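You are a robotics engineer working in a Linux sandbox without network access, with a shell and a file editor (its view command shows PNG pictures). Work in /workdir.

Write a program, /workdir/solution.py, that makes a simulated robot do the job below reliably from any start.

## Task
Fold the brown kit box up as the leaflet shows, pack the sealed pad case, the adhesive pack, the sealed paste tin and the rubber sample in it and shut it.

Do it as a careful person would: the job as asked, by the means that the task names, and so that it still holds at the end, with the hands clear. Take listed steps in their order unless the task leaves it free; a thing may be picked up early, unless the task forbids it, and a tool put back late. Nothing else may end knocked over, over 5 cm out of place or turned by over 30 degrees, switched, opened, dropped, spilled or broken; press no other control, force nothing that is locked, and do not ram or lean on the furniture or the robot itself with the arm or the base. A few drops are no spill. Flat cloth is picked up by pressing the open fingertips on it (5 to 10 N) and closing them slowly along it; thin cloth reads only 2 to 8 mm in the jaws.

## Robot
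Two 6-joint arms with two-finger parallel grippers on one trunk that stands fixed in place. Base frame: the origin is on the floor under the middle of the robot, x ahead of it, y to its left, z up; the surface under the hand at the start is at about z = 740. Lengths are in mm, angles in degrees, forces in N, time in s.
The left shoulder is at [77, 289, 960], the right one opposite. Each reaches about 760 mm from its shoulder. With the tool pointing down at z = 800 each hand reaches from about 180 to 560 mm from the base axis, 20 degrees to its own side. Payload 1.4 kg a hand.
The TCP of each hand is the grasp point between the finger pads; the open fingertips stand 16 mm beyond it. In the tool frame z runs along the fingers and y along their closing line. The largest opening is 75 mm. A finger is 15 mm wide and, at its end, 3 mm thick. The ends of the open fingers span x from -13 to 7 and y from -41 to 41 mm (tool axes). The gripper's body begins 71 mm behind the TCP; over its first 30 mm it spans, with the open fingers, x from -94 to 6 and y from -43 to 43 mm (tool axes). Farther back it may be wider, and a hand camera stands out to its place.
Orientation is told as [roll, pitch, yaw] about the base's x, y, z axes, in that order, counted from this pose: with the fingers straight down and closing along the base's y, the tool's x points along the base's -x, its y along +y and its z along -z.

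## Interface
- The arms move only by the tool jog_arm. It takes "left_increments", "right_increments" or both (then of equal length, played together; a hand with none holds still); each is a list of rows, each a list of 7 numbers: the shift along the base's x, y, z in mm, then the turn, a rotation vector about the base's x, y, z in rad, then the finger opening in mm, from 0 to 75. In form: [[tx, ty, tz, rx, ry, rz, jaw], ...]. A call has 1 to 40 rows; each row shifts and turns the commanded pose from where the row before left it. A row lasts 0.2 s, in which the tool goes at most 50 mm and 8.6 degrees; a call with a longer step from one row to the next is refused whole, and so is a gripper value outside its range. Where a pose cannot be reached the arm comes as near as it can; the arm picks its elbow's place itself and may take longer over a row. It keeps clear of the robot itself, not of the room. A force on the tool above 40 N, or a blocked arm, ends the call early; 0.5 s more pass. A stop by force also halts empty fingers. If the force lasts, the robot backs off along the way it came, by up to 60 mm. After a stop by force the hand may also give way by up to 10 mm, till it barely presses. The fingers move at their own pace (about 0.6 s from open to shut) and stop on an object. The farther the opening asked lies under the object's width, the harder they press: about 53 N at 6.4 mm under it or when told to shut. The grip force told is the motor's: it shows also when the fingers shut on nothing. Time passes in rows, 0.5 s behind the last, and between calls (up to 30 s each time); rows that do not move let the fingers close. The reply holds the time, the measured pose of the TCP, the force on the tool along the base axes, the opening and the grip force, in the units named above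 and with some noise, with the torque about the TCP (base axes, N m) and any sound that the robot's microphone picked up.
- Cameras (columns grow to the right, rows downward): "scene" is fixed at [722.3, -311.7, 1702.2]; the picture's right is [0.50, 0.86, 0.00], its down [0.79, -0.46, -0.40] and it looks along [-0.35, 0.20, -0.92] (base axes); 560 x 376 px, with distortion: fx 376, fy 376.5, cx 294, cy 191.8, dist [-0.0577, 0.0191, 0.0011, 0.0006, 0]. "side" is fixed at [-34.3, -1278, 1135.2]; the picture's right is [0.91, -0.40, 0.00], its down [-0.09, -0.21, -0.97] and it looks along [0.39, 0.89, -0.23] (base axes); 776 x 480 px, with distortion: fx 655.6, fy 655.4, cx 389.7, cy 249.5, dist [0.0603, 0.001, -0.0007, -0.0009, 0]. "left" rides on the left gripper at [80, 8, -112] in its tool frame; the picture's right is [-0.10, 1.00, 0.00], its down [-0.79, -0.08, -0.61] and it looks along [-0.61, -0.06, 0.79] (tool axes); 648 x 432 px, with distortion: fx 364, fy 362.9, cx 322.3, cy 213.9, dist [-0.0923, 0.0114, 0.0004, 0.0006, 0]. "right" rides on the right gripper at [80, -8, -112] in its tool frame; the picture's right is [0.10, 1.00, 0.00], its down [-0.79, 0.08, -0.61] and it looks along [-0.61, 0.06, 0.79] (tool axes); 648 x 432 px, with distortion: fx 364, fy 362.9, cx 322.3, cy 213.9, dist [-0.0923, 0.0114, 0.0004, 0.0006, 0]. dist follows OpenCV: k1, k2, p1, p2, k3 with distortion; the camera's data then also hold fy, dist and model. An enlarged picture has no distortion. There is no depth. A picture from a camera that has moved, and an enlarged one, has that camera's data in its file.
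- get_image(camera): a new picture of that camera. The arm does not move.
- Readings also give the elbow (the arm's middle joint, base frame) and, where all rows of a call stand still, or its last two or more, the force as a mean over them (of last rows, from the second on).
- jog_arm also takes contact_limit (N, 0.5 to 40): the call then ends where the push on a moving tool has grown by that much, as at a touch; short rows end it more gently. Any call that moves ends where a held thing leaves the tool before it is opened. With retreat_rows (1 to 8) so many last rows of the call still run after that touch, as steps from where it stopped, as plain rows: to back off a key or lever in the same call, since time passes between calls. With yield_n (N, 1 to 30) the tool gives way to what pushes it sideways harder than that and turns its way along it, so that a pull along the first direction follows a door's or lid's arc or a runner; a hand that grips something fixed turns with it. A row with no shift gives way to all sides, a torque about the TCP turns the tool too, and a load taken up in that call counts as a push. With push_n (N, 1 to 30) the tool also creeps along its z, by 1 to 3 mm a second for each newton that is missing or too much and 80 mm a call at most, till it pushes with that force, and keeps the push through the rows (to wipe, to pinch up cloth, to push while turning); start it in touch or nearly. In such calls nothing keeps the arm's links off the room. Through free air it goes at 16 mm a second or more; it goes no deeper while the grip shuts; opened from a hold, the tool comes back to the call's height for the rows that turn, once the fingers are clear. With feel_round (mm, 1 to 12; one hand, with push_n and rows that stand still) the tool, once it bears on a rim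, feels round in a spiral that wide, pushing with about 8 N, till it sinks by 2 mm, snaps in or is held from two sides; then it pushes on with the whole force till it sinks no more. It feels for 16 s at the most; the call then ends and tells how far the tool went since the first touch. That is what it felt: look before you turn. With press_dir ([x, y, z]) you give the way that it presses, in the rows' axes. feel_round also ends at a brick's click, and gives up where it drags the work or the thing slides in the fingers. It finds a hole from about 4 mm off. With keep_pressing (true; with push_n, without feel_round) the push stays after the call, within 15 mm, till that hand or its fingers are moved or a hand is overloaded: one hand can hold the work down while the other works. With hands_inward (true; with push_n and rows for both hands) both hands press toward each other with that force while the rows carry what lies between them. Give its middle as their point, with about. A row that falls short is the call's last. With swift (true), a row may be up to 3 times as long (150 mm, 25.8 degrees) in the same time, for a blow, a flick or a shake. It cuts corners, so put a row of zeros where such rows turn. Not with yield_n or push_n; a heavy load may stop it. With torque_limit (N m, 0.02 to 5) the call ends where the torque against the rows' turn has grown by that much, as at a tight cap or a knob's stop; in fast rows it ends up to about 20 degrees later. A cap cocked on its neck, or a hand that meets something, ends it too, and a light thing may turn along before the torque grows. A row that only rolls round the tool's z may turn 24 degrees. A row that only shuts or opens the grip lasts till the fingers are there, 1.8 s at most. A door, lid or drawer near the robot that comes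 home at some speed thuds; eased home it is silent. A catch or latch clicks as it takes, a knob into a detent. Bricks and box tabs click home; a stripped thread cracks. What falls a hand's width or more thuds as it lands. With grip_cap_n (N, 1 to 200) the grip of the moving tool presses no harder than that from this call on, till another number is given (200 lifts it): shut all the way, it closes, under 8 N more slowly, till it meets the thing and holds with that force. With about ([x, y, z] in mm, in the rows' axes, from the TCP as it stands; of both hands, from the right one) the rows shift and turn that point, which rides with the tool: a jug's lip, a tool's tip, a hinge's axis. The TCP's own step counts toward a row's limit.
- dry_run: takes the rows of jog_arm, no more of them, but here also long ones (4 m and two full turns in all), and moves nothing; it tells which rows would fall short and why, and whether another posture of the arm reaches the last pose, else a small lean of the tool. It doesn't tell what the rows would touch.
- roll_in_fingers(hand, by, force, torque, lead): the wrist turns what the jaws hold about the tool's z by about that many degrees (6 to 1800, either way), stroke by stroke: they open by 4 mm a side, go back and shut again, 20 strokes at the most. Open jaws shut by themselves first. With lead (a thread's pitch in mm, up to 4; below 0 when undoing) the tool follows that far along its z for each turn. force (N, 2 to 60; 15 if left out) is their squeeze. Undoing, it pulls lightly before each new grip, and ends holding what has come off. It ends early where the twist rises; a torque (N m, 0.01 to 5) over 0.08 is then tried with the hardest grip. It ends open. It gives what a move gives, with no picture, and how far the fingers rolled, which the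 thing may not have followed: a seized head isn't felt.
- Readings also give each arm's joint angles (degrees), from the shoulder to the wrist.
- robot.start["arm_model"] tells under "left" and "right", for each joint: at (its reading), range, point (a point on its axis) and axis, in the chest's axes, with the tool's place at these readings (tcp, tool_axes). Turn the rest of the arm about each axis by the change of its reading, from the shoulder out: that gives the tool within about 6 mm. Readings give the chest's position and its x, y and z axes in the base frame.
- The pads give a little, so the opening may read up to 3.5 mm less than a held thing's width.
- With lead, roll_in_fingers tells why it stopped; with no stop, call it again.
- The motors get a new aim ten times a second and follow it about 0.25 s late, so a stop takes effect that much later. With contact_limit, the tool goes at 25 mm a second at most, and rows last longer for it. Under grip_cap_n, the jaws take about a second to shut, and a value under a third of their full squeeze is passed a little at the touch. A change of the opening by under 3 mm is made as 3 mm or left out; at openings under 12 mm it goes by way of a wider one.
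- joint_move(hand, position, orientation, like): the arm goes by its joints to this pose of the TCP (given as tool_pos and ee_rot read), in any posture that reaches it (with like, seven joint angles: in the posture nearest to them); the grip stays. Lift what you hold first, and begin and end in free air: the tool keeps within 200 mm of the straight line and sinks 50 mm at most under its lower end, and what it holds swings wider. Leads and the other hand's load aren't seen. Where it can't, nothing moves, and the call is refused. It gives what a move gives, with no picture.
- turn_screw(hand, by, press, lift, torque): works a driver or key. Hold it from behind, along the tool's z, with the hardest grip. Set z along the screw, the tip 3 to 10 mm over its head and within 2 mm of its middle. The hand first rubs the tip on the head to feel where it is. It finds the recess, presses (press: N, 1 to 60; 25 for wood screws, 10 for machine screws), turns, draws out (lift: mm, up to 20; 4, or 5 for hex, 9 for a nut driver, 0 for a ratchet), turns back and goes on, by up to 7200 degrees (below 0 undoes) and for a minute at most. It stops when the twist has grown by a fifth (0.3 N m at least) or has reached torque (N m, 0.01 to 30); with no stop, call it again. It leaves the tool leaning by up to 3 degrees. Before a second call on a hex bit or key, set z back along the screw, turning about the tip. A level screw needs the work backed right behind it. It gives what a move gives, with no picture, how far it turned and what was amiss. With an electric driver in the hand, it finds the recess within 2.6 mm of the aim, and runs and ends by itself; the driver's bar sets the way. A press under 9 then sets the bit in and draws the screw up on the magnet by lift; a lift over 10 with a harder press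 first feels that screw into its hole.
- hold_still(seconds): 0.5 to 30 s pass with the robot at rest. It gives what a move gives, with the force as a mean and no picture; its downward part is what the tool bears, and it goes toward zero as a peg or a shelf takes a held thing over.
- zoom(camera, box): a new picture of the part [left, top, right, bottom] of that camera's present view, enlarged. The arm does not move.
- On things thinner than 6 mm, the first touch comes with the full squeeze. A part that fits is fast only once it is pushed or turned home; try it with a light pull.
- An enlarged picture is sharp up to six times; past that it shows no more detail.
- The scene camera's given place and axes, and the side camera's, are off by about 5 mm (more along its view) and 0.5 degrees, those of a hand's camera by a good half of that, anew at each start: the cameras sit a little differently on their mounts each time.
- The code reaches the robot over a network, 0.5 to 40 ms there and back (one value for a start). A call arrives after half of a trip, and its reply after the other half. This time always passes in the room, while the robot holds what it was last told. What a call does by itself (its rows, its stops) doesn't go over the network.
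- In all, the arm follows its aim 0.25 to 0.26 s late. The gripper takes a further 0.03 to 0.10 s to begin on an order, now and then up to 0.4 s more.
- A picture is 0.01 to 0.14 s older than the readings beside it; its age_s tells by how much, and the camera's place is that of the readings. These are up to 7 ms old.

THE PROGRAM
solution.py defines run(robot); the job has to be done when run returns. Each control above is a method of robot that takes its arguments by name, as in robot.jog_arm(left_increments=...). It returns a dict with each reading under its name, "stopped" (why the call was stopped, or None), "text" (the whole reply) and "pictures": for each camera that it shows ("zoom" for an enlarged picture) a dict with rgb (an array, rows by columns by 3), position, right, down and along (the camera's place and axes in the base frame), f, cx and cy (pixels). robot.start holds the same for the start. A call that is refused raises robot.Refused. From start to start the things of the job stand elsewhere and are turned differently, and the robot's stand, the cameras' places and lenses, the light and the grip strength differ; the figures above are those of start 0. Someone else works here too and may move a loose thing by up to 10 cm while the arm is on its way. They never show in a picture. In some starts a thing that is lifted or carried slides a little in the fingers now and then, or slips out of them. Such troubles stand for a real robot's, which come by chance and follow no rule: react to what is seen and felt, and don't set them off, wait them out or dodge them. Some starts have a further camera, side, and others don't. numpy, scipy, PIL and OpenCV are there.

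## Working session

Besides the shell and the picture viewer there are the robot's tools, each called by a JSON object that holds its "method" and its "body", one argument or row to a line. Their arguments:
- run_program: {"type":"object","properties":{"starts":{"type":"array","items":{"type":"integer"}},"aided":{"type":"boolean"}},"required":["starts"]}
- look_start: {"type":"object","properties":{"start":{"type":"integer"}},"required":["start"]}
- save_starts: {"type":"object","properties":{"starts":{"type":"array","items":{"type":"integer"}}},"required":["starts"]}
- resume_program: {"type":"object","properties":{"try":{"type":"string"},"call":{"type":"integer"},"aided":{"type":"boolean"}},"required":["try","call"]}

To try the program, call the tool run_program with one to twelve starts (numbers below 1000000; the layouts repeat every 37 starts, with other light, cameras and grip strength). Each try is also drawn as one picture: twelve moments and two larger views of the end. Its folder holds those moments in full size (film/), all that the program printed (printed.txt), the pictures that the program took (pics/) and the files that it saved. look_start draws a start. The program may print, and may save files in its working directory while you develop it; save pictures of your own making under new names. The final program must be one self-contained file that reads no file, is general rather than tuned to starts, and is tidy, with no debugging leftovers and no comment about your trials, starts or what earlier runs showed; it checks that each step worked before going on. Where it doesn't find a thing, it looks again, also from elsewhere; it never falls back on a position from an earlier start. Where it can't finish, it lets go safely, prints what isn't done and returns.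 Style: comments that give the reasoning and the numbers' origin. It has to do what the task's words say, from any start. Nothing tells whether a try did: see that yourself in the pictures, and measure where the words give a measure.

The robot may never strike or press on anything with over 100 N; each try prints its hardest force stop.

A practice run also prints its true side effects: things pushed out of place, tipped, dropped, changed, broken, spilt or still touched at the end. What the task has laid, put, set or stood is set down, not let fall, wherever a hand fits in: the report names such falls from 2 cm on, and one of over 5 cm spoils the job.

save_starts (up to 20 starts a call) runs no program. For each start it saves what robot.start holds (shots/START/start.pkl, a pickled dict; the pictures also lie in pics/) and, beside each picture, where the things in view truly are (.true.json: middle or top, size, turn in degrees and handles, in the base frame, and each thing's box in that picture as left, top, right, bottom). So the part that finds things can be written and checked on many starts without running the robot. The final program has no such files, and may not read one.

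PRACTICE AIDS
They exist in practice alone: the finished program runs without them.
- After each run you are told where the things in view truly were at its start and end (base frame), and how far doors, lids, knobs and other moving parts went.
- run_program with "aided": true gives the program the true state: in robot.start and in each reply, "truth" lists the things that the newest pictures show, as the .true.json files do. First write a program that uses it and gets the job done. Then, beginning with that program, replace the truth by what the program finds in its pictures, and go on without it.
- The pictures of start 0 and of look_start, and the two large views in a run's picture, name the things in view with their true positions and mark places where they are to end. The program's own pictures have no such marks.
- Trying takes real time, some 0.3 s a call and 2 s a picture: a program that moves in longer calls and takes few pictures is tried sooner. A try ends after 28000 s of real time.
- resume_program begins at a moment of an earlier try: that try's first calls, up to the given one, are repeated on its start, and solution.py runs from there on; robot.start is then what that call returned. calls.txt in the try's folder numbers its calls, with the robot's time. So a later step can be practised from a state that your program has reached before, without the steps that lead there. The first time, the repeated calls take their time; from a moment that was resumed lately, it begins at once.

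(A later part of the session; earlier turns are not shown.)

```bash
cd /workdir; cat src/3_plan.py src/5_ctl.py src/6_job.py
```

```text
# ---------------------------------------------------------------- room for the arms

# A key pose of a hand: tip, tool axes, finger opening, and the force and moment that it exerts.
# `folds` names the creases that this move changes, with their angles at this key.
Key = namedtuple('Key', 'p R jaw wrench folds', defaults=(np.zeros(6), {}))


def wrench_at(force, lever=np.zeros(3)):
    return np.r_[force, cross(lever, force)]


def finger_balls():
    """A finger is a flat wedge: straight on the camera's side, sloping at 45 degrees on the other."""
    balls = []
    for depth in (1.3, 6, 11, 16, 22, 28, 35, 43, 52, 64):
        r = np.interp(depth, [0, 28, 52, 64], [2.5, 7.5, 18, 24]) / 2
        back = np.interp(depth, [0, 28, 52, 64], [-7, -33, -57, -88]) + 1.4 * r
        balls += [(x, r, -depth, r) for x in np.linspace(back, 6 - r, int((6 - r - back) / max(1.6 * r, 7)) + 2)]
    return np.array(balls)


FINGER = finger_balls()
FINGERS = 2 * len(FINGER)
PALM = np.array([(x, y, -91, 14) for x in (-6, -31, -56, -81) for y in (-31, 0, 31)]
                + [(-44, 0, z, 30) for z in (-121, -151, -182, -196)]
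                + [(82, 0, -131, 22), (50, 0, -134, 10), (20, 0, -134, 10)])
RADII = np.r_[FINGER[:, 3], FINGER[:, 3], PALM[:, 3], 34, 34, 34, 36, 36, np.full(8, 36)]


def arm_balls(hand, q, jaw):
    """Centres of the balls that fill the fingers, the hand and the forearm; and the joints' points."""
    p, R, P, A = fk(hand, q)
    finger = FINGER[:, :3] + jaw[:, None, None] / 2 * EY
    own = np.concatenate([finger, finger * [1, -1, 1], np.broadcast_to(PALM[:, :3], (len(q), len(PALM), 3))], 1)
    links = [P[:, 4] - 30 * A[:, 4], P[:, 4] - 58 * A[:, 4], (P[:, 4] + P[:, 3]) / 2 - 45 * A[:, 4],
             P[:, 3] - 12 * A[:, 3], P[:, 3] + 12 * A[:, 3]]
    links += [P[:, 3] + (P[:, 2] - P[:, 3]) * t for t in np.linspace(.12, 1, 8)]
    return np.concatenate([p[:, None] + own @ np.swapaxes(R, 1, 2), np.stack(links, 1)], 1), P


# The robot's own guard is coarser than that: it keeps the two wrists' joints 150 mm apart, and the
# arms 42 mm ahead of the platform under the trunk (both found with dry_run).
GUARD_RADII = np.r_[72, 72, np.full(6, 53), 50]


def guard_balls(balls, P):
    fore = [P[:, 3] + (P[:, 2] - P[:, 3]) * t for t in np.linspace(.2, 1, 6)]
    return np.stack([P[:, 4], P[:, 3], *fore, balls[:, FINGERS + 16]], 1)


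def platform_gap(balls):
    out = np.stack([balls[..., 0] - 192, np.abs(balls[..., 1]) - 424, np.abs(balls[..., 2] - 825) - 45], -1)
    return norm(np.maximum(out, 0)) + np.minimum(out.max(-1), 0) - RADII


def between(keys, step, step_turn, step_force=np.inf):
    """The keys with poses put in between, as one Key of arrays. The first key is left out."""
    p, R, jaw, wrench = (np.array([key[i] for key in keys], float) for i in range(4))
    spin = turn_of(R[1:] @ np.swapaxes(R[:-1], 1, 2))
    counts = np.ceil(np.max([norm(np.diff(p, axis=0)) / step, norm(spin) / step_turn,
                             norm(np.diff(wrench[:, :3], axis=0)) / step_force], 0) + 1e-6).astype(int)
    i = np.repeat(np.arange(len(counts)), counts)
    t = np.concatenate([np.arange(1, n + 1) / n for n in counts])

    def blend(values):
        return (values[i].T * (1 - t) + values[i + 1].T * t).T

    names = {name for key in keys for name in key.folds}
    folds = {name: blend(np.array([key.folds.get(name, np.nan) for key in keys])) for name in names}
    return Key(blend(p), turn(spin[i] * t[:, None]) @ R[i], blend(jaw), blend(wrench), folds)


# The x of the bench's front edge and of the leaflet's foot, and the y beyond which the tube rack stands.
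Bench = namedtuple('Bench', 'edge back right')


class Room:
    """What is known of the bench, and how well a move fits in it."""

    def __init__(self, arms):
        self.arms = arms
        self.box = self.bench = None
        self.things = {}
        self.why = {}

    def parked(self, hand):
        return self.arms[hand].shape(PARK[hand])

    def clutter_gap(self, balls):
        """The leaflet leans back from its foot; it is 330 mm tall and ends 580 mm to the left of the
        rack, which is 135 mm tall."""
        x, y, z = np.moveaxis(balls - TABLE * UP, -1, 0)
        leaflet = np.max([(self.bench.back - x) * cos(12) + z * sin(12), z - 330, y - self.bench.right - 580], 0)
        rack = np.maximum(y - self.bench.right, z - 135)
        gap = np.minimum(leaflet, rack)
        for thing in self.things.values():
            gap = np.minimum(gap, thing.distance(balls))
        return gap - RADII

    def margin(self, hand, keys, touch=(), need=-np.inf, other=None, box=None):
        """The least room (mm; a joint's degree counts as 2) along the keys. The fingers may touch the
        panels named. The check stops as soon as the room is under `need`."""
        arm, path = self.arms[hand], between([keys[0], *keys], 15, 12)
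        q, slack = link_angles(hand, path.p, path.R, arm.cal)
        aim = q + give(hand, q + arm.cal[:6], path.wrench)
        return self.margin_of_joints(hand, q, aim, path, touch, need, other, box, slack)

    def margin_of_joints(self, hand, q, aim, path, touch=(), need=-np.inf, other=None, box=None, slack=np.inf):
        arm, box = self.arms[hand], box or self.box
        both = np.concatenate([q, aim])
        why = self.why = {'reach': np.min(slack) - 4, 'joints': 2 * np.minimum(both - Q_LOW, Q_HIGH - both).min() - 5}
        if min(why.values()) < need:
            return min(why.values())
        aimed, P = arm_balls(hand, aim, path.jaw)
        why['platform'] = platform_gap(aimed).min()
        why['strain'] = 112 - norm(fk(hand, aim)[0] - fk(hand, q)[0]).max()    # more counts as a blocked arm
        balls = arm.placed(arm_balls(hand, q + arm.cal[:6], path.jaw)[0])
        height = balls[..., 2] - RADII - TABLE
        why['table'] = height[:, FINGERS:].min() - 6
        why['clutter'] = self.clutter_gap(balls).min()
        if min(why.values()) < need:
            return min(why.values())
        other_balls, other_guard = other or self.arms[OTHER[hand]].shape()
        why['guard'] = (norm(guard_balls(aimed, P)[:, :, None] - other_guard) - GUARD_RADII[:, None] - GUARD_RADII).min()
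        near = norm(other_balls - balls.mean((0, 1))) < norm(balls - balls.mean((0, 1))).max() + 100
        if near.any():
            why['arm'] = (norm(balls[:, ::2, None] - other_balls[near]) - RADII[::2, None] - RADII[near]).min() - 10
        folds = {name: np.where(np.isnan(a), box.angles[name], a) for name, a in path.folds.items()}
        for name, distance in box.folded(folds).distances(balls).items():
            gap = distance - RADII
            why[name] = gap[:, FINGERS:].min() - 4 if name in touch else min(gap[:, FINGERS:].min() - 4, 2 * gap.min() - 4)
        return min(why.values())

    def places(self):
        """Poses to which the box could be slid: well on the bench, clear of leaflet and rack, and as far
        to the left as the things there allow, or part of that way."""
        frames = Box([0, 0, 0], self.box.angles).frames()
        rims = np.concatenate([MARK_PLACE[MARK_PANEL == i] @ R.T + t for i, (R, t) in enumerate(frames.values())])
        things = np.concatenate([thing.rim() for thing in self.things.values()] + [np.full((1, 3), 1e4)])
        for yaw in (0, -12, 10):
            rim = rims @ turn(yaw * UP).T
            apart = (things[:, None] - rim[rim[:, 1] > 0]).reshape(-1, 3)
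            nearest = self.bench.edge + 50 + max(0, -220 * sin(yaw))
            for x in np.arange(self.bench.back - 10 - rim[:, 0].max(), max(nearest, 320), -20):
                left = min(apart[np.abs(apart[:, 0] - x) < 10, 1].min(initial=np.inf) - 5, self.bench.right + 500)
                right = self.bench.right - 10 - rim[:, 1].min()
                yield from (np.array([x, y, yaw]) for y in np.arange(left, right, -50))


def best(options, margin_of, floor=-np.inf, enough=8.):
    """Of (cost, choice) the choice with most room less its cost, and that score, if it is over `floor`.
    Room beyond `enough` is no gain; the model is a little stout, so 4 mm less than none will do."""
    chosen, score = None, floor
    for cost, choice in sorted(options, key=lambda option: option[0]):
        if enough - cost <= score:
            break
        margin = margin_of(choice, max(min(score + cost, (score + cost) / 4), -4))
        if margin > -4 and min(margin, 4 * margin, enough) - cost > score:
            chosen, score = choice, min(margin, 4 * margin, enough) - cost
    return chosen, score


# ---------------------------------------------------------------- driving the arms

class Arm:
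    """Aims the joints beyond their goal by just what friction and the wanted force take away."""

    def __init__(self, hand, reply):
        self.hand = hand
        self.cal = np.zeros(18)
        self.jaw = 75.
        self.read(reply)
        self.restart()

    def read(self, reply):
        self.R = Rotation.from_euler('xyz', reply[self.hand + '_ee_rot'], degrees=True).as_matrix() @ DOWN
        self.p = np.array(reply[self.hand + '_tool_pos']) + self.R @ TIP
        self.q = ik(self.hand, self.p, self.R)[0]
        self.gap = reply[self.hand + '_finger_gap']
        self.grip = reply[self.hand + '_grip_force']

    def restart(self):
        """After a stop the robot's command is where the hand stands."""
        self.sent = self.p, self.R
        self.aim, self.goal, self.drag, self.wrench = self.q, self.q, np.zeros(6), np.zeros(6)

    def links(self):
        return self.q + sag(self.hand, self.q) + play(self.aim - self.q)

    def pose(self):
        return true_pose(self.hand, self.links(), self.cal)

    def key(self):
        return Key(*true_pose(self.hand, self.goal + sag(self.hand, self.goal), self.cal), self.jaw, self.wrench)

    def placed(self, points):
        foot = shoulder(self.hand) - 40 * UP
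        return foot + (points - foot) @ turn(self.cal[15:]).T + self.cal[12:15]

    def shape(self, key=None):
        """The arm's balls and the guard's, as it stands or at a key."""
        q, aim, jaw = self.goal, self.aim, self.jaw
        if key is not None:
            q, jaw = link_angles(self.hand, key.p, key.R, self.cal)[0], key.jaw
            aim = q + give(self.hand, q + self.cal[:6], key.wrench)
        jaw = np.array([jaw])
        return (self.placed(arm_balls(self.hand, (q + self.cal[:6])[None], jaw)[0][0]),
                guard_balls(*arm_balls(self.hand, aim[None], jaw))[0])

    def rows_to(self, aim, jaw):
        p, R = fk(self.hand, aim)[:2]
        shift = (p - R @ TIP) - (self.sent[0] - self.sent[1] @ TIP)
        spin = turn_of(R @ self.sent[1].T)
        count = int(max(norm(shift) / 49, norm(spin) / 8.5)) + 1
        self.sent, self.aim, self.jaw = (p, R), aim, float(jaw)
        return [[*(shift / count).tolist(), *np.radians(spin / count).tolist(), self.jaw]] * count

    def rows(self, links, jaws, wrenches):
        rows = []
        for q, extra, jaw in zip(links - sag(self.hand, links), give(self.hand, links + self.cal[:6], wrenches), jaws):
            self.drag = np.clip(self.drag + 8 * (q - self.goal), -DRAG_DOWN - LASH, DRAG_UP + LASH)
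            self.goal = q
            rows += self.rows_to(q + self.drag + extra, jaw)
        self.wrench = wrenches[-1]
        return rows

    def force(self):
        """The force that the tip exerts, from the joints' lag; friction makes it unsure by some 3 N."""
        weight = 1 / np.array([.45, 1.8, 1.3, .14, .14, .14]) * STIFF
        per_newton = give(self.hand, np.tile(self.q, (3, 1)), np.eye(6)[:3])
        return np.linalg.lstsq((per_newton * weight).T, (self.aim - self.q) * weight, rcond=None)[0]


PARK = {hand: Key(np.array([270, 350. * SIDE[hand], 930]), tool(0), 75) for hand in HANDS}


class Stopped(Trouble):
    """The robot ended a move early."""


class Rig:
    def __init__(self, robot):
        self.robot = robot
        self.reply = robot.start
        self.arms = {hand: Arm(hand, robot.start) for hand in HANDS}
        self.room = Room(self.arms)
        self.belief = Belief()
        self.clicks = 0

    def take(self, reply):
        self.reply = reply
        for arm in self.arms.values():
            arm.read(reply)
        for name, value in reply.items():
            if name != 'text' and isinstance(value, str) and 'click' in value:
                self.clicks += 1

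    def send(self, hand, rows, rest=0, **settings):
        arm = self.arms[hand]
        rows = rows + [[0.] * 6 + [arm.jaw]] * rest
        for i in range(0, len(rows), 40):
            self.take(self.robot.jog_arm(**{hand + '_increments': rows[i:i + 40]}, **settings))
            short = [f'{name}: {value}' for name, value in self.reply.items() if 'reach' in name]
            if self.reply['stopped'] or short:
                arm.jaw = rows[i:i + 40][-1][6]
                arm.restart()
                raise Stopped(f"{hand} hand: {self.reply['stopped'] or short[0]}")

    def move(self, hand, keys, step=12., rest=0, **settings):
        """Straight through the keys, `step` mm a row."""
        arm = self.arms[hand]
        path = between([arm.key(), *keys], step, min(6., step / 2), 4)
        links = link_angles(hand, path.p, path.R, arm.cal)[0]
        self.send(hand, arm.rows(links, path.jaw, path.wrench), rest, **settings)

    def wait(self, seconds):
        self.take(self.robot.hold_still(seconds=seconds))

    def settle(self, hand, tolerance=.8):
        """Nudges the joints that friction has left short of their goal."""
        arm = self.arms[hand]
        for _ in range(4):
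            if norm(arm.pose()[0] - arm.key().p) < tolerance:
                return
            lag = arm.aim - arm.q
            error = arm.goal - arm.q - play(lag)
            drag = np.where(error > 0, DRAG_UP, -DRAG_DOWN)
            # A joint that already pulls the right way needs only the rest added; any other has to
            # cross its friction first.
            aim = np.where(lag * np.sign(error) > .6 * np.abs(drag), arm.aim + error, arm.goal + .85 * drag)
            aim = np.where(np.abs(error) > .06, aim, arm.aim)
            arm.drag = aim - arm.goal
            self.send(hand, arm.rows_to(aim, arm.jaw), 1)

    def route(self, hand, key):
        """A way through free air: up as far as needed, across by the joints, and down."""
        arm, best = self.arms[hand], (-np.inf, None)
        ends = [arm.key(), key]
        first, last = arm.goal + sag(hand, arm.goal), link_angles(hand, key.p, key.R, arm.cal)[0]
        at_ends = np.array([first, last])
        at_ends = self.room.margin_of_joints(hand, at_ends, at_ends, Key(None, None, np.array([arm.jaw, key.jaw])))
        ways = product((0, 50, 120, 220), (0, 50, 120, 220), (0, 70), (0, 70))
        for *lifts, inward, ahead in sorted(ways, key=sum):
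            vias = []
            for end, lift in zip(ends, lifts):
                toward = (shoulder(hand) - end.p) * [1, 1, 0]
                p = end.p + lift * UP + (inward * toward / norm(toward) + ahead * EX) * min(lift / 120, 1)
                vias.append(link_angles(hand, p, end.R, arm.cal)[0].clip(Q_LOW + 6, Q_HIGH - 6) if lift else None)
            corners = [q for q in (first, *vias, last) if q is not None]
            links = []
            for a, b in zip(corners, corners[1:]):
                (p0, p1), (R0, R1) = fk(hand, np.array([a, b]))[:2]
                count = int(max(norm(p1 - p0) / 35, norm(turn_of(R1 @ R0.T)) / 7, np.abs(b - a).max() / 7)) + 1
                links += list(np.linspace(a, b, count + 1)[1:])
            links = np.array(links)
            jaws = np.interp(np.linspace(0, 1, len(links) + 1)[1:], [.3, .7], [arm.jaw, key.jaw])
            fine = np.concatenate([(links + np.r_[[first], links[:-1]]) / 2, links])
            margin = self.room.margin_of_joints(hand, fine, fine, Key(None, None, np.r_[jaws, jaws]), need=best[0])
            # The hand cuts corners at this speed, so 20 mm is wanted, but no more than the ends have.
            if margin > best[0] + .5:
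                best = margin, (links, jaws)
            if margin > min(20, at_ends - 1):
                break
        return best[0] - min(at_ends, 0), best[1]

    def travel(self, hand, key, rest=0):
        margin, (links, jaws) = self.route(hand, key)
        if margin < -3:
            raise Trouble(f'no free way for the {hand} hand')
        self.send(hand, self.arms[hand].rows(links, jaws, np.zeros((len(links), 6))), rest, grip_cap_n=200)

    def park(self, hand):
        if norm(self.arms[hand].key().p - PARK[hand].p) > 30:
            self.travel(hand, PARK[hand])

    def escape(self, hand, jaw=75):
        """After a move that went wrong: opens and draws back, from wherever the hand stands."""
        for _ in range(3):
            p, R = self.arms[hand].key()[:2]
            try:
                self.move(hand, [Key(p, R, jaw)], rest=2, grip_cap_n=200)
                self.move(hand, [Key(p + (TABLE + 95 - p[2]).clip(10) * (UP - R[:, 2]) / (1 - R[2, 2]), R, jaw)])
                return
            except Stopped:
                continue

    def picture(self, camera, data=None):
        """A new picture, with both arms blanked out of it."""
        picture = Picture(camera, data or self.robot.get_image(camera=camera)['pictures'][camera])
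        if camera in HANDS:    # the camera's place tells where the arm has come to rest
            arm, (place, axes) = self.arms[camera], MOUNT[camera]
            arm.R = picture.axes @ axes.T
            arm.p = picture.position - arm.R @ place
            arm.q = ik(camera, arm.p, arm.R)[0]
            picture.links = arm.links()
        eye, axes = self.belief.camera(picture)
        for hand, arm in self.arms.items():
            balls = arm.placed(arm_balls(hand, (arm.links() + arm.cal[:6])[None], np.array([arm.gap]))[0][0])
            picture.hide(balls, RADII + (4 if hand == camera else 8), eye, axes)
        return picture

    def believe(self):
        self.room.box = self.belief.box()
        for hand, arm in self.arms.items():
            arm.cal = self.belief.x[Belief.PART[hand]]

    def look(self, camera, picture=None):
        """Brings the belief up to date with a new picture. Returns the fit, or None if the box is not seen."""
        picture = picture or self.picture(camera)
        fit = self.belief.update(picture)
        if fit is None:    # someone may have moved the box
            belief, pictures = deepcopy(self.belief), [self.picture('scene'), picture]
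            belief.search(pictures, 140, 42)
            fit = [belief.update(one) for one in pictures][-1]
            if fit is not None:
                self.belief = belief
        self.believe()
        return fit


# ---------------------------------------------------------------- finding the blank

def view_key(room, hand, point, spin=0, tilt=0, side=0):
    """A pose over `point`, turned against the arm's plane as asked. If there is no room for that, the
    hand comes toward its shoulder and looks out from there."""
    toward = (shoulder(hand) - point) * [1, 1, 0]
    azimuth = atan(-toward[1], -toward[0])
    for share in np.arange(0, 1, .05):
        key = Key(point + toward * share / 2, tool(0, 40 * share, azimuth) @ DOWN @ tool(azimuth + spin, tilt, azimuth + side), 75)
        if room.margin(hand, [key]) > 10:
            return key
    return None


def inspect(rig, hand, *names, sure=2.):
    """Looks from where most is learnt, until these creases are known to `sure` degrees."""
    room, belief, arm = rig.room, rig.belief, rig.arms[hand]
    rig.believe()
    for _ in range(4):
        middle = np.mean([room.box.crease(name)[0] for name in names] or [room.box.origin], 0) * [1, 1, 0] + TABLE * UP
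        views = []
        for dx, dy, z, spin, tilt, side in belief.random.uniform([-120, -120, 75, -100, 0, 0], [80, 120, 190, 100, 40, 360], (90, 6)):
            p = middle + [dx, dy, z]
            key = Key(p, tool(atan(*(p - shoulder(hand))[1::-1]) + spin, tilt, side), 75)
            q, slack = link_angles(hand, key.p, key.R, arm.cal)
            if slack > 15 and (q > Q_LOW + 8).all() and (q < Q_HIGH - 8).all():
                views.append((belief.doubt_after(hand, key) + np.abs(q - arm.goal).max() / 120, key))
        for _, key in sorted(views, key=lambda view: view[0]):
            if room.margin(hand, [key], need=15) > 15 and rig.route(hand, key)[0] > 0:
                rig.travel(hand, key, 1)
                if rig.look(hand) and all(rig.belief.doubt(name) < sure for name in names):
                    return
                break
        belief = rig.belief
    raise Trouble(f'cannot make out the box ({", ".join(names)})')


def spot(rig, picture, names=KINDS):
    """Notes where the things in this picture lie, and returns their names."""
    found = {name: find_thing(picture, *rig.belief.camera(picture), name) for name in names}
    found = {name: thing for name, thing in found.items() if thing is not None}
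    rig.room.things.update(found)
    return set(found)


def survey(rig):
    """Finds the blank, and calibrates each arm on it: six views that turn every wrist joint both ways."""
    room, belief = rig.room, rig.belief
    pictures = [rig.picture(camera, rig.robot.start['pictures'][camera]) for camera in ('scene', 'right')]
    belief.search(pictures, 230, 56)
    for picture in pictures:
        belief.update(picture)
    rig.believe()
    room.bench = find_bench([(picture, *belief.camera(picture)) for picture in pictures], room.box)
    for hand in ('right', 'left'):
        rig.park(OTHER[hand])
        seen = 0
        for spin, tilt, side, v, z in ((0, 0, 0, 0, 150), (70, 20, 60, 20, 130), (30, 30, 0, -20, 120),
                                       (-30, 25, -70, 0, 130), (-75, 15, -40, 20, 110), (0, 20, 80, 30, 100)):
            key = view_key(room, hand, room.box.point(-50, v + 20 * SIDE[hand], z), spin, tilt, side)
            if key is not None:
                rig.travel(hand, key, 2)
                pictures.append(rig.picture(hand))
                seen += rig.look(hand, pictures[-1]) is not None
        if seen < 4:
            raise Trouble(f'the {hand} camera did not find the blank')
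    rig.travel('left', view_key(room, 'left', room.box.origin + [-60, 270, 200]), 1)
    close = spot(rig, rig.picture('left'))
    rig.park('left')
    pictures.append(rig.picture('scene'))
    rig.look('scene', pictures[-1])
    spot(rig, pictures[-1], set(KINDS) - close)
    room.bench = room.bench._replace(**dict(zip(('edge', 'back'), find_bench(
        [(picture, *rig.belief.camera(picture)) for picture in pictures], room.box))))
```

```bash
cd /workdir; cat src/7_pinch.py dev/dbg2.py dev/y1.py b2.sh dev/ed.py dev/dry.py dev/off.py
```

```text
# ---------------------------------------------------------------- folding with one hand
# A crease keeps about 0.56 of what it was bent beyond 11 degrees, and a few degrees more if it is held
# there. So each panel is lifted a little, then stood up, and then bent far past the upright.

DEPTH = {'near': 52.8, 'far': 52.8, 'near wing': 44.8, 'far wing': 44.8, 'flap': 45., 'inner': 50.4}
SPAN = {'near': (-60, 60), 'far': (-60, 60), 'flap': (-55, 55), 'inner': (-45, 45),
        'near wing': (-30, 30), 'far wing': (-30, 30)}
PRESS = 19.    # as much as the arm gives at full stretch without counting as blocked
LEVEL = -3.    # this roll puts the outer fingertip on the bench while the inner one is on the card


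def spring_back(angle):
    return .56 * max(angle - 11, 0)


def crease_moment(angle):
    """What a crease as long as a side wall's asks for: 3 N mm for each degree that it would spring back."""
    return 3 * (angle - spring_back(angle))


class Pinch:
    """A hand astride a crease. Places are (outward, up) from the crease. The inner fingertip,
    the anchor, pins the card; a roll of the hand lifts the outer one."""

    inset, press, clearance = 7., PRESS, 11.
    rolls = 40, 34, 28, 22

    def __init__(self, box, name, hand, along, flip, roll):
        origin, self.axis = box.crease(name)
        self.origin = (origin + along * self.axis) * [1, 1, 0] + (TABLE + CARD / 2) * UP
        self.out = cross(UP, self.axis)
        self.name, self.hand, self.flip, self.roll = name, hand, flip, roll
        self.depth, self.start = DEPTH[name], max(box.bend(name), 0)
        self.touch = name, PANELS[name].parent, 'floor', 'front', name + ' front ear', name + ' back ear'

    def span(self, roll, inset, angle):
        """The opening at which the outer finger just touches the panel."""
        if angle - roll <= 90:
            return inset * cos(roll) + self.depth * cos(angle - roll) + CARD / 2 * (sin(angle - roll) - sin(roll))
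        return (inset * sin(angle) + CARD / 2 * (1 - cos(angle))) / sin(angle - roll)

    def key(self, roll, anchor, gap, angle, press=0., moment=0., jaw=None):
        """`press` bears on the anchor, and `moment` turns about it as the fold does."""
        closing = cos(roll) * self.out + sin(roll) * UP
        y, z = self.flip * closing, sin(roll) * self.out - cos(roll) * UP
        p = self.origin + anchor[0] * self.out + anchor[1] * UP + gap / 2 * closing
        wrench = wrench_at(-press * UP, -gap / 2 * closing) + np.r_[0, 0, 0, moment * self.axis]
        return Key(p, np.stack([cross(y, z), y, z], 1), gap if jaw is None else jaw, wrench, shared(self.name, angle))

    def landing(self):
        """Hover, come close, touch and press. On a flat panel the outer fingertip takes a share of the
        push at first, so that it is sure to reach the bench."""
        wide = min(75, self.span(LEVEL, self.inset, self.start) + self.clearance)
        stages = ((25 + self.depth * sin(self.start), 0, 0), (4, 0, 0), (-2, 1, .5), (0, .6 * self.press, .3), (0, self.press, .12))
        return [self.key(LEVEL, (-self.inset, CARD / 2 + height), wide, self.start, press, -share * press * wide * (self.start < 20))
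                for height, press, share in stages]

    def leaving(self, roll, inset, angle):
        return [self.key(turned, (-inset, CARD / 2 + height), 75, angle, press)
                for turned, height, press in ((roll, 0, 3), (roll / 2, 8, 0), (0, 22 + self.depth * sin(angle), 0))]

    def keys(self):
        return self.landing() + self.folding()


class Lift(Pinch):
    """The pad catches a flat panel's cut edge by only a millimetre, and creeps off it within seconds.
    With the anchor right on the crease the opening stays the same, so the roll can be quick."""

    inset, squeeze = 3., 13

    def folding(self):
        gap = self.span(LEVEL, 0, self.start)
        return [self.key(roll, (0, CARD / 2), gap, self.start + roll - LEVEL, self.press - max(roll, 0) / 7,
                         2 * (roll - LEVEL) if roll > LEVEL else -.12 * self.press * gap, gap - 1.4)
                for roll in np.linspace(LEVEL, self.roll, 5)]

    def work(self, rig):
        arm, keys, mode = rig.arms[self.hand], self.folding(), MODE[0]
        if mode == 0:
            arm.jaw = keys[0].jaw
            rig.move(self.hand, keys[:1], 3, rest=2)
        else:
            arm.jaw = 0
            rig.move(self.hand, [keys[0]._replace(jaw=0)], 3, rest=5, grip_cap_n=self.squeeze)
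            arm.jaw = 0 if mode == 1 else arm.gap - .8
            keys = [key._replace(jaw=arm.jaw) for key in keys]
        rig.belief.folded(self.name, max(self.start, 10), 7)
        rig.move(self.hand, keys[1:], 14, rest=2, **({'grip_cap_n': 200} if mode == 2 else {}))
        rig.move(self.hand, keys[2:3], 10)
        rig.move(self.hand, self.leaving(self.roll / 2, 3, 18), grip_cap_n=200)


class Climb(Pinch):
    """Once the edge stands 10 mm high, it sticks on the outer pad as the fingers shut, and the inner
    fingertip slides up the panel's face: the panel ends upright between the pads. Rolled further, it
    bends with the bench holding the rest of the blank down."""

    press = 10.

    def clamped(self, roll, height, press):
        angle = 90 + roll
        return self.key(roll, (height * cos(angle) - CARD / 2 * sin(angle), height * sin(angle) + CARD / 2 * cos(angle)),
                        CARD, angle, press, crease_moment(angle) * (press > 0) - press * height * sin(roll), 0)

    def folding(self, height=33.):
        return [self.clamped(roll, height, 3) for roll in np.linspace(0, self.roll, 4)]

    def work(self, rig):
        arm = rig.arms[self.hand]
        rig.belief.folded(self.name, (self.start + 45) / 2, 20)
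        arm.jaw = 0
        rig.move(self.hand, [self.key(-2, (-1, CARD / 2), 24, self.start, self.press, jaw=0)], rest=2)
        for _ in range(2):    # the edge has carried the hand up, and does so further as the push eases
            height = (arm.pose()[0] - self.origin) @ UP
            rig.move(self.hand, [self.clamped(-2, height, 3)], 8)
        if not 1 < arm.gap < 4:
            raise Stopped(f'the {self.name} panel was not caught')
        height = (arm.pose()[0] - self.origin) @ UP
        rig.belief.folded(self.name, 50, 12)
        rig.move(self.hand, self.folding(height), 8)
        rig.belief.folded(self.name, spring_back(90 + self.roll) + 4, 6)
        rig.wait(5)
        upright = self.clamped(0, height, 0)
        rig.move(self.hand, [upright], 10)
        rig.move(self.hand, [Key(upright.p + 12 * self.out, upright.R, 75)], 6, rest=1)
        rig.move(self.hand, [Key(upright.p + 12 * self.out + (75 - height) * UP, upright.R, 75)])


class Flatten(Pinch):
    """The outer fingertip carries a standing panel over toward the anchor. It keeps to one spot on the
    panel, 12 mm or more under the edge; that spot and the anchor decide the roll."""

    def __init__(self, box, name, hand, along, flip, roll):
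        super().__init__(box, name, hand, along, flip, roll)
        self.inset = min(54, 68 - self.depth * cos(self.start))
        self.radius = min(self.depth - 12, self.inset * sin(roll))
        self.goal = 138 if name in ('near', 'far') else 172    # a side wall's ears meet the blank at 135

    def folding(self):
        keys = []
        for angle in np.linspace(self.start - 8, self.goal, int((self.goal - self.start) / 9) + 2):
            roll = atan(self.radius * sin(angle), self.inset + self.radius * cos(angle))
            moment = min(crease_moment(angle), 3 * max(angle - self.start, 0)) * (1 + self.inset * cos(angle) / self.radius)
            keys.append(self.key(roll, (-self.inset, CARD / 2), min(75, self.span(roll, self.inset, angle)),
                                 max(angle, self.start), self.press - roll / 12, moment))
        return keys

    def work(self, rig):
        keys, hoped = self.folding(), spring_back(self.goal) + 8
        rig.belief.folded(self.name, (self.start + hoped) / 2, 20)
        rig.move(self.hand, [key for key in keys for _ in range(2)], 8)
        rig.wait(10)
        rig.belief.folded(self.name, hoped - 4, 12)
        rig.move(self.hand, keys[::-1][:len(keys) * 3 // 4], 8)
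        rig.move(self.hand, self.leaving(self.roll * .6, self.inset, hoped))


def plan_pinch(room, box, floor, kind, name):
    def margin_of(grip, need):
        pinch = kind(box, name, *grip)
        return min(pinch.origin[0] - room.bench.edge - 6,
                   room.margin(pinch.hand, pinch.keys(), pinch.touch, need, box=box, other=room.parked(OTHER[pinch.hand])))

    grips = product(HANDS if name == 'inner' else ['right'], (0, *SPAN[name]), (1, -1), kind.rolls)
    return best([((kind.rolls[0] - grip[3]) / 3 + abs(grip[1]) / 50, grip) for grip in grips], margin_of, floor)


def arrive(rig, hand, key):
    """Goes to a pose over the work and looks from there, which takes out what is left of the arm's
    error. False if the box no longer lies where the move was planned for."""
    planned = rig.room.box
    rig.park(OTHER[hand])
    rig.travel(hand, key, 1)
    return rig.look(hand) is not None and norm(rig.room.box.local(key.p) - planned.local(key.p)) < 15


def pinch(rig, kind, name, grip):
    hand = grip[0]
    if arrive(rig, hand, kind(rig.room.box, name, *grip).landing()[0]):
        action = kind(rig.room.box, name, *grip)
        try:
            rig.move(hand, action.landing()[1:2], rest=1)
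            rig.settle(hand)
            rig.move(hand, action.landing()[2:], 4)
            action.work(rig)
        except Stopped as stop:
            print(stop)
            rig.escape(hand)
            rig.belief.moved(8)
        rig.belief.moved(6)
    inspect(rig, hand, name)


def wall_keys(box, name, along, flip, lean):
    """Over a standing wall, astride it, and shut on it. A wall that leans out is pulled upright."""
    origin, axis = box.crease(name)
    out = cross(UP, axis)
    R = turn(lean * out) @ np.stack([-flip * axis, flip * out, -UP], 1)
    p = origin + along * axis + 32 * UP
    return [Key(p + 12 * out + 45 * UP, R, 75), Key(p + 12 * out, R, 75), Key(p + 4 * out, R, 30), Key(p, R, 0)]


def plan_shift(room, goal):
    def margin_of(grip, need):
        touch = grip[0], grip[0] + ' front ear', grip[0] + ' back ear', 'top', 'inner'
        return min(room.margin('right', wall_keys(box, *grip), touch, need, box=box, other=room.parked('left'))
                   for box in (room.box, Box(goal, room.box.angles)))

    walls = [name for name in ('near', 'far') if room.box.angles[name] > 50]
    return best([(abs(grip[1]) / 50 + abs(grip[3]) / 5, grip)
                 for grip in product(walls, (0, -50, 50), (1, -1), (0, 20, -20))], margin_of)[0]


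def shift(rig, goal, grip):
    """Takes the box by a standing wall and slides it."""
    room, arm, planned = rig.room, rig.arms['right'], rig.room.box
    if arrive(rig, 'right', wall_keys(planned, *grip)[0]):
        keys = wall_keys(room.box, *grip)
        try:
            rig.move('right', keys[1:2])
            rig.move('right', keys[2:], 4, rest=3, grip_cap_n=30)
            if 1 < arm.gap < 4:
                keys = wall_keys(Box(goal, room.box.angles), *grip)
                rig.belief.moved(0, (goal + planned.pose) / 2)
                rig.move('right', keys[3:], 6, rest=1)
                rig.belief.moved(0, goal)
            rig.move('right', keys[1:2], 6, rest=1, grip_cap_n=200)
            rig.move('right', keys[:1])
        except Stopped as stop:
            print(stop)
            rig.escape('right')
            rig.belief.moved(25)
        rig.belief.moved(8)
        rig.belief.folded(grip[0], planned.angles[grip[0]], 3)
    inspect(rig, 'right')


def make_room(rig, planner, *task, good=-1.):
    """A plan for the task. If there is no good one, the box is first slid to where there is."""
    room = rig.room
    for _ in range(3):
        plan, score = planner(room, room.box, -np.inf, *task)
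        move, score = None, score + 3
        if plan is not None and score - 3 > good:
            break
        costs = [(norm((pose - room.box.pose) * [1, 1, 2]) / 50 + abs(pose[2]) / 6, pose) for pose in room.places()]
        for cost, pose in sorted(costs, key=lambda place: place[0]):
            there, gain = planner(room, Box(pose, room.box.angles), score + cost, *task)
            grip = there and plan_shift(room, pose)
            if grip:
                move, score = (pose, grip), gain - cost
        if move is None:
            break
        shift(rig, *move)
        good = -12
    else:
        plan = planner(room, room.box, -np.inf, *task)[0]
    if plan is None:
        raise Trouble(f'no room for the hands ({task[-1]})')
    return plan


def raise_panel(rig, name, enough):
    """Pinches a panel, in whichever way its angle allows, until it stays at the angle wanted."""
    for _ in range(14):
        angle = rig.room.box.bend(name)
        if angle >= enough:
            return
        kind = Lift if angle < 12.5 else Climb if angle < 56 else Flatten
        pinch(rig, kind, name, make_room(rig, plan_pinch, kind, name))
    raise Trouble(f'the {name} panel does not stay up')


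def raise_sides(rig):
    """The wall with more room comes first; the box can then be slid by it to make room for the other."""
    room = rig.room
    for name in sorted(('far', 'near'), key=lambda name: -min(plan_pinch(room, room.box, -99, kind, name)[1] for kind in (Lift, Climb))
                       - 4 * (name == 'far')):
        raise_panel(rig, name, 56)

import pickle,base64,time,zlib
np.set_printoptions(precision=1,suppress=True,linewidth=200)
TN={'right side':'near','left side':'far','right front ear':'near front ear','right back ear':'near back ear','left front ear':'far front ear','left back ear':'far back ear',
 'front wall':'front','wall top':'top','inner wall':'inner','back wall':'back','lid':'lid','lid flap':'flap','right lid wing':'near wing','left lid wing':'far wing'}
DBG=dict(trace=None,looks=False)
class Counted:
    def __init__(s,r,n0): s._r=r; s.n=n0; s.start=r.start; s.Refused=r.Refused; s.T={}; s.note(r.start)
    def note(s,rep):
        s.now={t['name']:t for t in rep.get('truth',[])}; s.T.update(s.now); s.t=rep.get('time_s',getattr(s,'t',0))
        for k,v in rep.items():
            if 'sound' in k or 'hear' in k or 'micro' in k: print('   SOUND',k,v,s.t)
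    def __getattr__(s,k):
        f=getattr(s._r,k)
        def g(**kw):
            s.n+=1; rep=f(**kw); s.note(rep); return rep
        return g
def hinges(b,now=False): return {TN[n[14:]]:t['now'] for n,t in (b.robot.now if now else b.robot.T).items() if 'now' in t and n[14:] in TN}
def short(n): return ''.join(w[0] for w in n.split()) if ' ' in n else n
def ang(b,*names):
    d=hinges(b); return ' '.join('%s=%.0f'%(short(n),d[n]) for n in (names or [n for n in HINGES if abs(d.get(n,0))>1.5]) if n in d)
def errs(b):
    d=hinges(b,True); a=b.room.box.bend; H=hinges(b); d.pop('top',0)
    if 'inner' in d: d['inner']+=H.get('top',0)
    return ' '.join('%s:%.0f/%.0f~%.0f'%(short(n),a(n),d[n],b.belief.doubt(n)) for n in d if abs(a(n)-d[n])>3.5 and abs(a(n)-d[n])>1.5*b.belief.doubt(n))
def ck(b,name):
    pickle.dump(dict(n=b.robot.n,a={h:b.arms[h].__dict__ for h in HANDS},T=b.robot.T,x=b.belief.x,P=b.belief.P,bench=tuple(b.room.bench),extra=getattr(b,'extra',{}),things={k:t.__dict__ for k,t in b.room.things.items()}),open('ck_%s.pkl'%name,'wb')); print('CK',name,b.robot.n)
def restore(b,st):
    b.arms={}; b.clicks=0; b.extra=st['extra']
    for h in HANDS: b.arms[h]=Arm.__new__(Arm); b.arms[h].__dict__.update(st['a'][h])
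    b.room=Room(b.arms); b.belief=Belief(); b.belief.x,b.belief.P=st['x'],st['P']; b.room.bench=Bench(*st['bench']); b.believe()
    for k,d in st.get('things',{}).items(): b.room.things[k]=Thing.__new__(Thing); b.room.things[k].__dict__.update(d)
def rig(robot):
    st=pickle.loads(zlib.decompress(base64.b64decode(CK))) if CK else None
    r=Counted(robot,st['n'] if st else 0)
    if st is None:
        b=Rig(r); survey(b); ck(b,'cal'); return b
    b=Rig.__new__(Rig); b.robot=r; b.reply=robot.start; r.T={**st['T'],**r.T}; restore(b,st)
    return b
_send,_update,_look=Rig.send,Belief.update,Rig.look
def _s(b,h,*a,**k):
    try: _send(b,h,*a,**k)
    finally:
        if DBG['trace']: print('  ',DBG['trace'](b))
LOG=[]
def _u(bel,pic,*a,**k):
    x,P=bel.x.copy(),bel.P.copy(); f=_update(bel,pic,*a,**k); LOG.append((pic.camera,pic.links,np.packbits(pic.free>0),x,P.astype(np.float32),bel.x.copy(),DBG.get('n'))); return f
_picture=Rig.picture
def _p(b,*a,**k): p=_picture(b,*a,**k); DBG['n']=(p.position,hinges(b,True)); return p
def _l(b,cam,*a,**k):
    f=_look(b,cam,*a,**k); e=errs(b)
    if DBG['looks'] or f is None or e: print('   look',b.robot.n,cam,'%.2f'%f.share if f else 'FAILED',e)
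    if len(LOG)%10==0: dump()
    return f
def dump(): open('looks.pkl','wb').write(zlib.compress(pickle.dumps(LOG)))
Rig.send,Belief.update,Rig.look,Rig.picture=_s,_u,_l,_p
CAMS={}
def zoom_at(b,cam,P,half):
    if cam not in CAMS: CAMS[cam]=b.robot.get_image(camera=cam)['pictures'][cam]
    pic=CAMS[cam]; C=(P-pic['position'])@np.stack([pic['right'],pic['down'],pic['along']],1); u,v=pic['f']*C[:2]/C[2]+[pic['cx'],pic['cy']]; w=half*pic['f']/C[2]; a=pic['rgb'].shape[0]/pic['rgb'].shape[1]
    return b.robot.zoom(camera=cam,box=[float(u-w),float(v-w*a),float(u+w),float(v+w*a)])['pictures']['zoom']
def state(b,h,name):
    A=b.arms[h]; p,R=A.pose(); o,ax=b.room.box.crease(name); out,up=cross(UP,ax),UP; e=R[:,1]*np.sign(R[:,1]@out); i=p-e*A.gap/2-o
    return 'r%.0f i%.0f,%.0f gap%.1f g%.0f F%.0f a%.0f'%(atan(e@up,e@out),-i@out,i@up+1.5,A.gap,A.grip,-A.force()[2],hinges(b).get(name,np.nan))
def tipzoom(b,h,out,half=22,both=False):
    A=b.arms[h]; R=A.pose()[1]; s=0 if both else np.sign(R[:,1]@out); place,axes=MOUNT[h]; pic=b.robot.start.get('pictures',{}).get(h) or dict(f=364,cx=322,cy=214)
    C=(np.array([0,s*A.gap/2,-4.])-place)@axes; u,v=pic['f']*C[:2]/C[2]+[pic['cx'],pic['cy']]; w=half*pic['f']/C[2]
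    b.robot.zoom(camera=h,box=[float(u-w),float(v-w*2/3),float(u+w),float(v+w*2/3)])

MODE=[0]
def bend(b,n): d=hinges(b); return sum(d.get(k,0) for k in shared(n))
_pinch,_shift=pinch,shift
def pinch(b,kind,name,grip):
    p0=b.room.box.pose; S=[]; t=DBG['trace']; mv=b.move
    def move(*a,**k):
        try: mv(*a,**k)
        finally: A=b.arms[grip[0]]; S.append('%.0f/%.0f/%.0f'%(A.gap,A.grip,bend(b,name)))
    b.move=move
    try: _pinch(b,kind,name,grip)
    finally: del b.move; print(kind.__name__,short(name),grip[0][0],*grip[1:],'|',*S[2:-1],'=> %.0f'%bend(b,name),'d',*np.round(b.room.box.pose-p0).astype(int),'t%.0f'%b.robot.t)
def shift(b,g,grip):
    p0=b.room.box.pose; _shift(b,g,grip); print('shift',*grip,p0.round(),g.round(),b.room.box.pose.round(),ang(b),'t%.0f'%b.robot.t)
def run(robot):
    b=rig(robot); print(b.room.box.pose,np.array(b.room.bench),list(b.room.things)); k=int(abs(b.room.box.pose[1]))
    for i,(n,e) in enumerate((('far',56),('near',56),('inner',40),('near wing',92),('far wing',92),('flap',92))):
        MODE[0]=(i+k)%3; print('mode',MODE[0])
        try: raise_panel(b,n,e)
        except Trouble as e: print('TROUBLE',e); b.escape('right')
        if i==1: ck(b,'sides')
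    dump()
# b2.sh exp [run ckname]
cd /workdir; cat src/[0-9]*.py dev/dbg2.py dev/$1.py > solution.py
if [ -n "$2" ]; then python3 -c "
import zlib,base64,glob;print('CK=%r'%base64.b64encode(zlib.compress(open(sorted(glob.glob('runs/$2*'))[0]+'/ck_$3.pkl','rb').read())).decode())" >> solution.py; else echo "CK=None" >> solution.py; fi
python3 -c "import ast;ast.parse(open('solution.py').read())"
def sub(f,a,b,n=1):
    f='/workdir/'+f; s=open(f).read(); assert a in s,(f,a); open(f,'w').write(s.replace(a,b,n))
def cut(f,a,b,new):
    f='/workdir/'+f; s=open(f).read(); i=s.index(a); j=s.index(b,i) if b else len(s); open(f,'w').write(s[:i]+new+s[j:])
# runs solution.py against a purely kinematic stand-in, to catch errors before a real try:  dry.py [layout]
import runpy,numpy as np,sys
G=runpy.run_path('/workdir/solution.py')['run'].__globals__
exec(open('/workdir/dev/tl.py').read())
exec(open('/workdir/dev/furn.py').read())
class Fake:
    Refused=Exception
    def __init__(s): s.start={}; s.b=None; s.t=0
    def rep(s):
        d={'stopped':None,'time_s':s.t}
        for h,a in s.b.arms.items():
            p,R=G['fk'](h,a.goal)[:2]; d[h+'_tool_pos']=p-R@G['TIP']; d[h+'_ee_rot']=G['Rotation'].from_matrix(R@G['DOWN'].T).as_euler('xyz',degrees=True); d[h+'_finger_gap']=a.jaw or 2.2; d[h+'_grip_force']=0
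            d[h+'_contact_force']=[0,0,0]
        return d
    def jog_arm(s,**k): s.t+=.5+.2*max(len(v) for n,v in k.items() if 'incr' in n); return s.rep()
    def hold_still(s,seconds): s.t+=seconds; return s.rep()
    def get_image(s,**k): return {}
def look(b,cam,*a):
    b.belief.P*=1e-6; b.believe(); return G['Fit'](0,0,0,1.,np.full(15,20),np.full(15,20))
rt=G['Rig'].travel
def travel(s,h,key,*a,**k):
    try: rt(s,h,key,*a,**k)
    except Exception: print({k:round(v) for k,v in s.room.why.items() if v<10}); raise
rig0=G['rig']
def rig(r):
    if G['CK']: b=rig0(r)
    else:
        s,th=load(LAYOUT); c,y=boxpose(th); r.start=s; b=G['Rig'](G['Counted'](r,0)); b.belief.moved(0,[*c,G['wrap'](np.degrees(y))]); b.believe(); furnish(b,LAYOUT,th,G); f.b=b
        for h in G['HANDS']: b.travel(h,G['PARK'][h])
    f.b=b; return b
G.update(rig=rig,hinges=lambda b,now=False:dict(b.room.box.angles),ck=lambda b,n:None,zoom_at=lambda *a:None,dump=lambda:None); G['Rig'].look=look; G['Rig'].travel=travel
lw=G['Lift'].work
def work(s,b): lw(s,b); b.belief.folded(s.name,15,3)
G['Lift'].work=work
for LAYOUT in map(int,sys.argv[1:] or [16]):
    f=Fake(); G['run'](f)
import sys,pickle,glob,json,time
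for f in sorted(glob.glob('/workdir/src/[0-9]*.py')): exec(compile(open(f).read(),f,'exec'))
np.set_printoptions(precision=1,suppress=True,linewidth=200)
exec(open('/workdir/dev/tl.py').read())
class FR:
    def __init__(s,st): s.start=st
def setpose(a,key):
    q=link_angles(a.hand,key.p,key.R,a.cal)[0]; a.q=a.goal=q; a.aim=q+give(a.hand,q,key.wrench); a.jaw=key.jaw; a.p,a.R=fk(a.hand,q)[:2]; a.sent=(a.p,a.R)
exec(open('/workdir/dev/furn.py').read())
def fake(i):
    s,th=load(i); c,y=boxpose(th); b=Rig(FR(s)); b.room.box=Box([*c,wrap(np.degrees(y))]); furnish(b,i,th)
    for h in HANDS: setpose(b.arms[h],PARK[h])
    return b
def overlay(bel,pic,fit=None):
    eye,axes=bel.camera(pic); e=visible_edges(bel.box(),eye); q=pic.pixels(e.point,eye,axes)
    im=((np.exp(pic.logs)-12)*(.6+.4*pic.free[...,None])).clip(0,255).astype(np.uint8)[...,::-1].copy()
    for (x,y),w,o in zip(q,e.wide,e.outline): cv2.circle(im,(int(x*8),int(y*8)),9,(0,0,255) if w else (255,0,255) if o else (255,80,0),-1,cv2.LINE_AA,3)
    return im
def sheet(ims,cols,w=480):
    ims=[cv2.resize(a,(w,w*2//3),interpolation=cv2.INTER_AREA) for a in ims]
    while len(ims)%cols: ims.append(ims[0]*0)
    cv2.imwrite('/tmp/m.png',np.vstack([np.hstack(ims[i:i+cols]) for i in range(0,len(ims),cols)]))
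import zlib,os
def looks(run):
    d=sorted(glob.glob(f'/workdir/runs/{run}*'))[0]; L=pickle.loads(zlib.decompress(open(d+'/looks.pkl','rb').read())); J=[]
    for f in sorted(glob.glob(d+'/pics/*.json'),key=lambda f:int(os.path.basename(f).split('_')[0])):
        if 'true' in f or 'zoom' in f: continue
        j=json.load(open(f)); J.append((f,j))
    out=[]; k=0
    for cam,links,free,x,P,x1,(pos,truth) in L:
        m=[i for i in range(len(J)) if J[i][0].endswith(cam+'.json') and norm(np.array(J[i][1]['position'])-pos)<.08]
        if not m or cam=='scene': out.append(None); continue
        i=next((i for i in m if i>k),m[-1]); k=i; f,j=J[i]
        def make(f=f,j=j,cam=cam,links=links,free=free,x=x,P=P):
            j=dict(j,rgb=cv2.imread(f[:-4]+'png')[...,::-1]); p=Picture(cam,j); p.links=links; p.free=np.unpackbits(free)[:p.free.size].reshape(p.free.shape).astype(np.float32)
            b=Belief(); b.x,b.P=x.copy(),P.astype(float); return p,b
        out.append((os.path.basename(f)[:-5],make,truth,x1))
    return [o for o in out if o]
```

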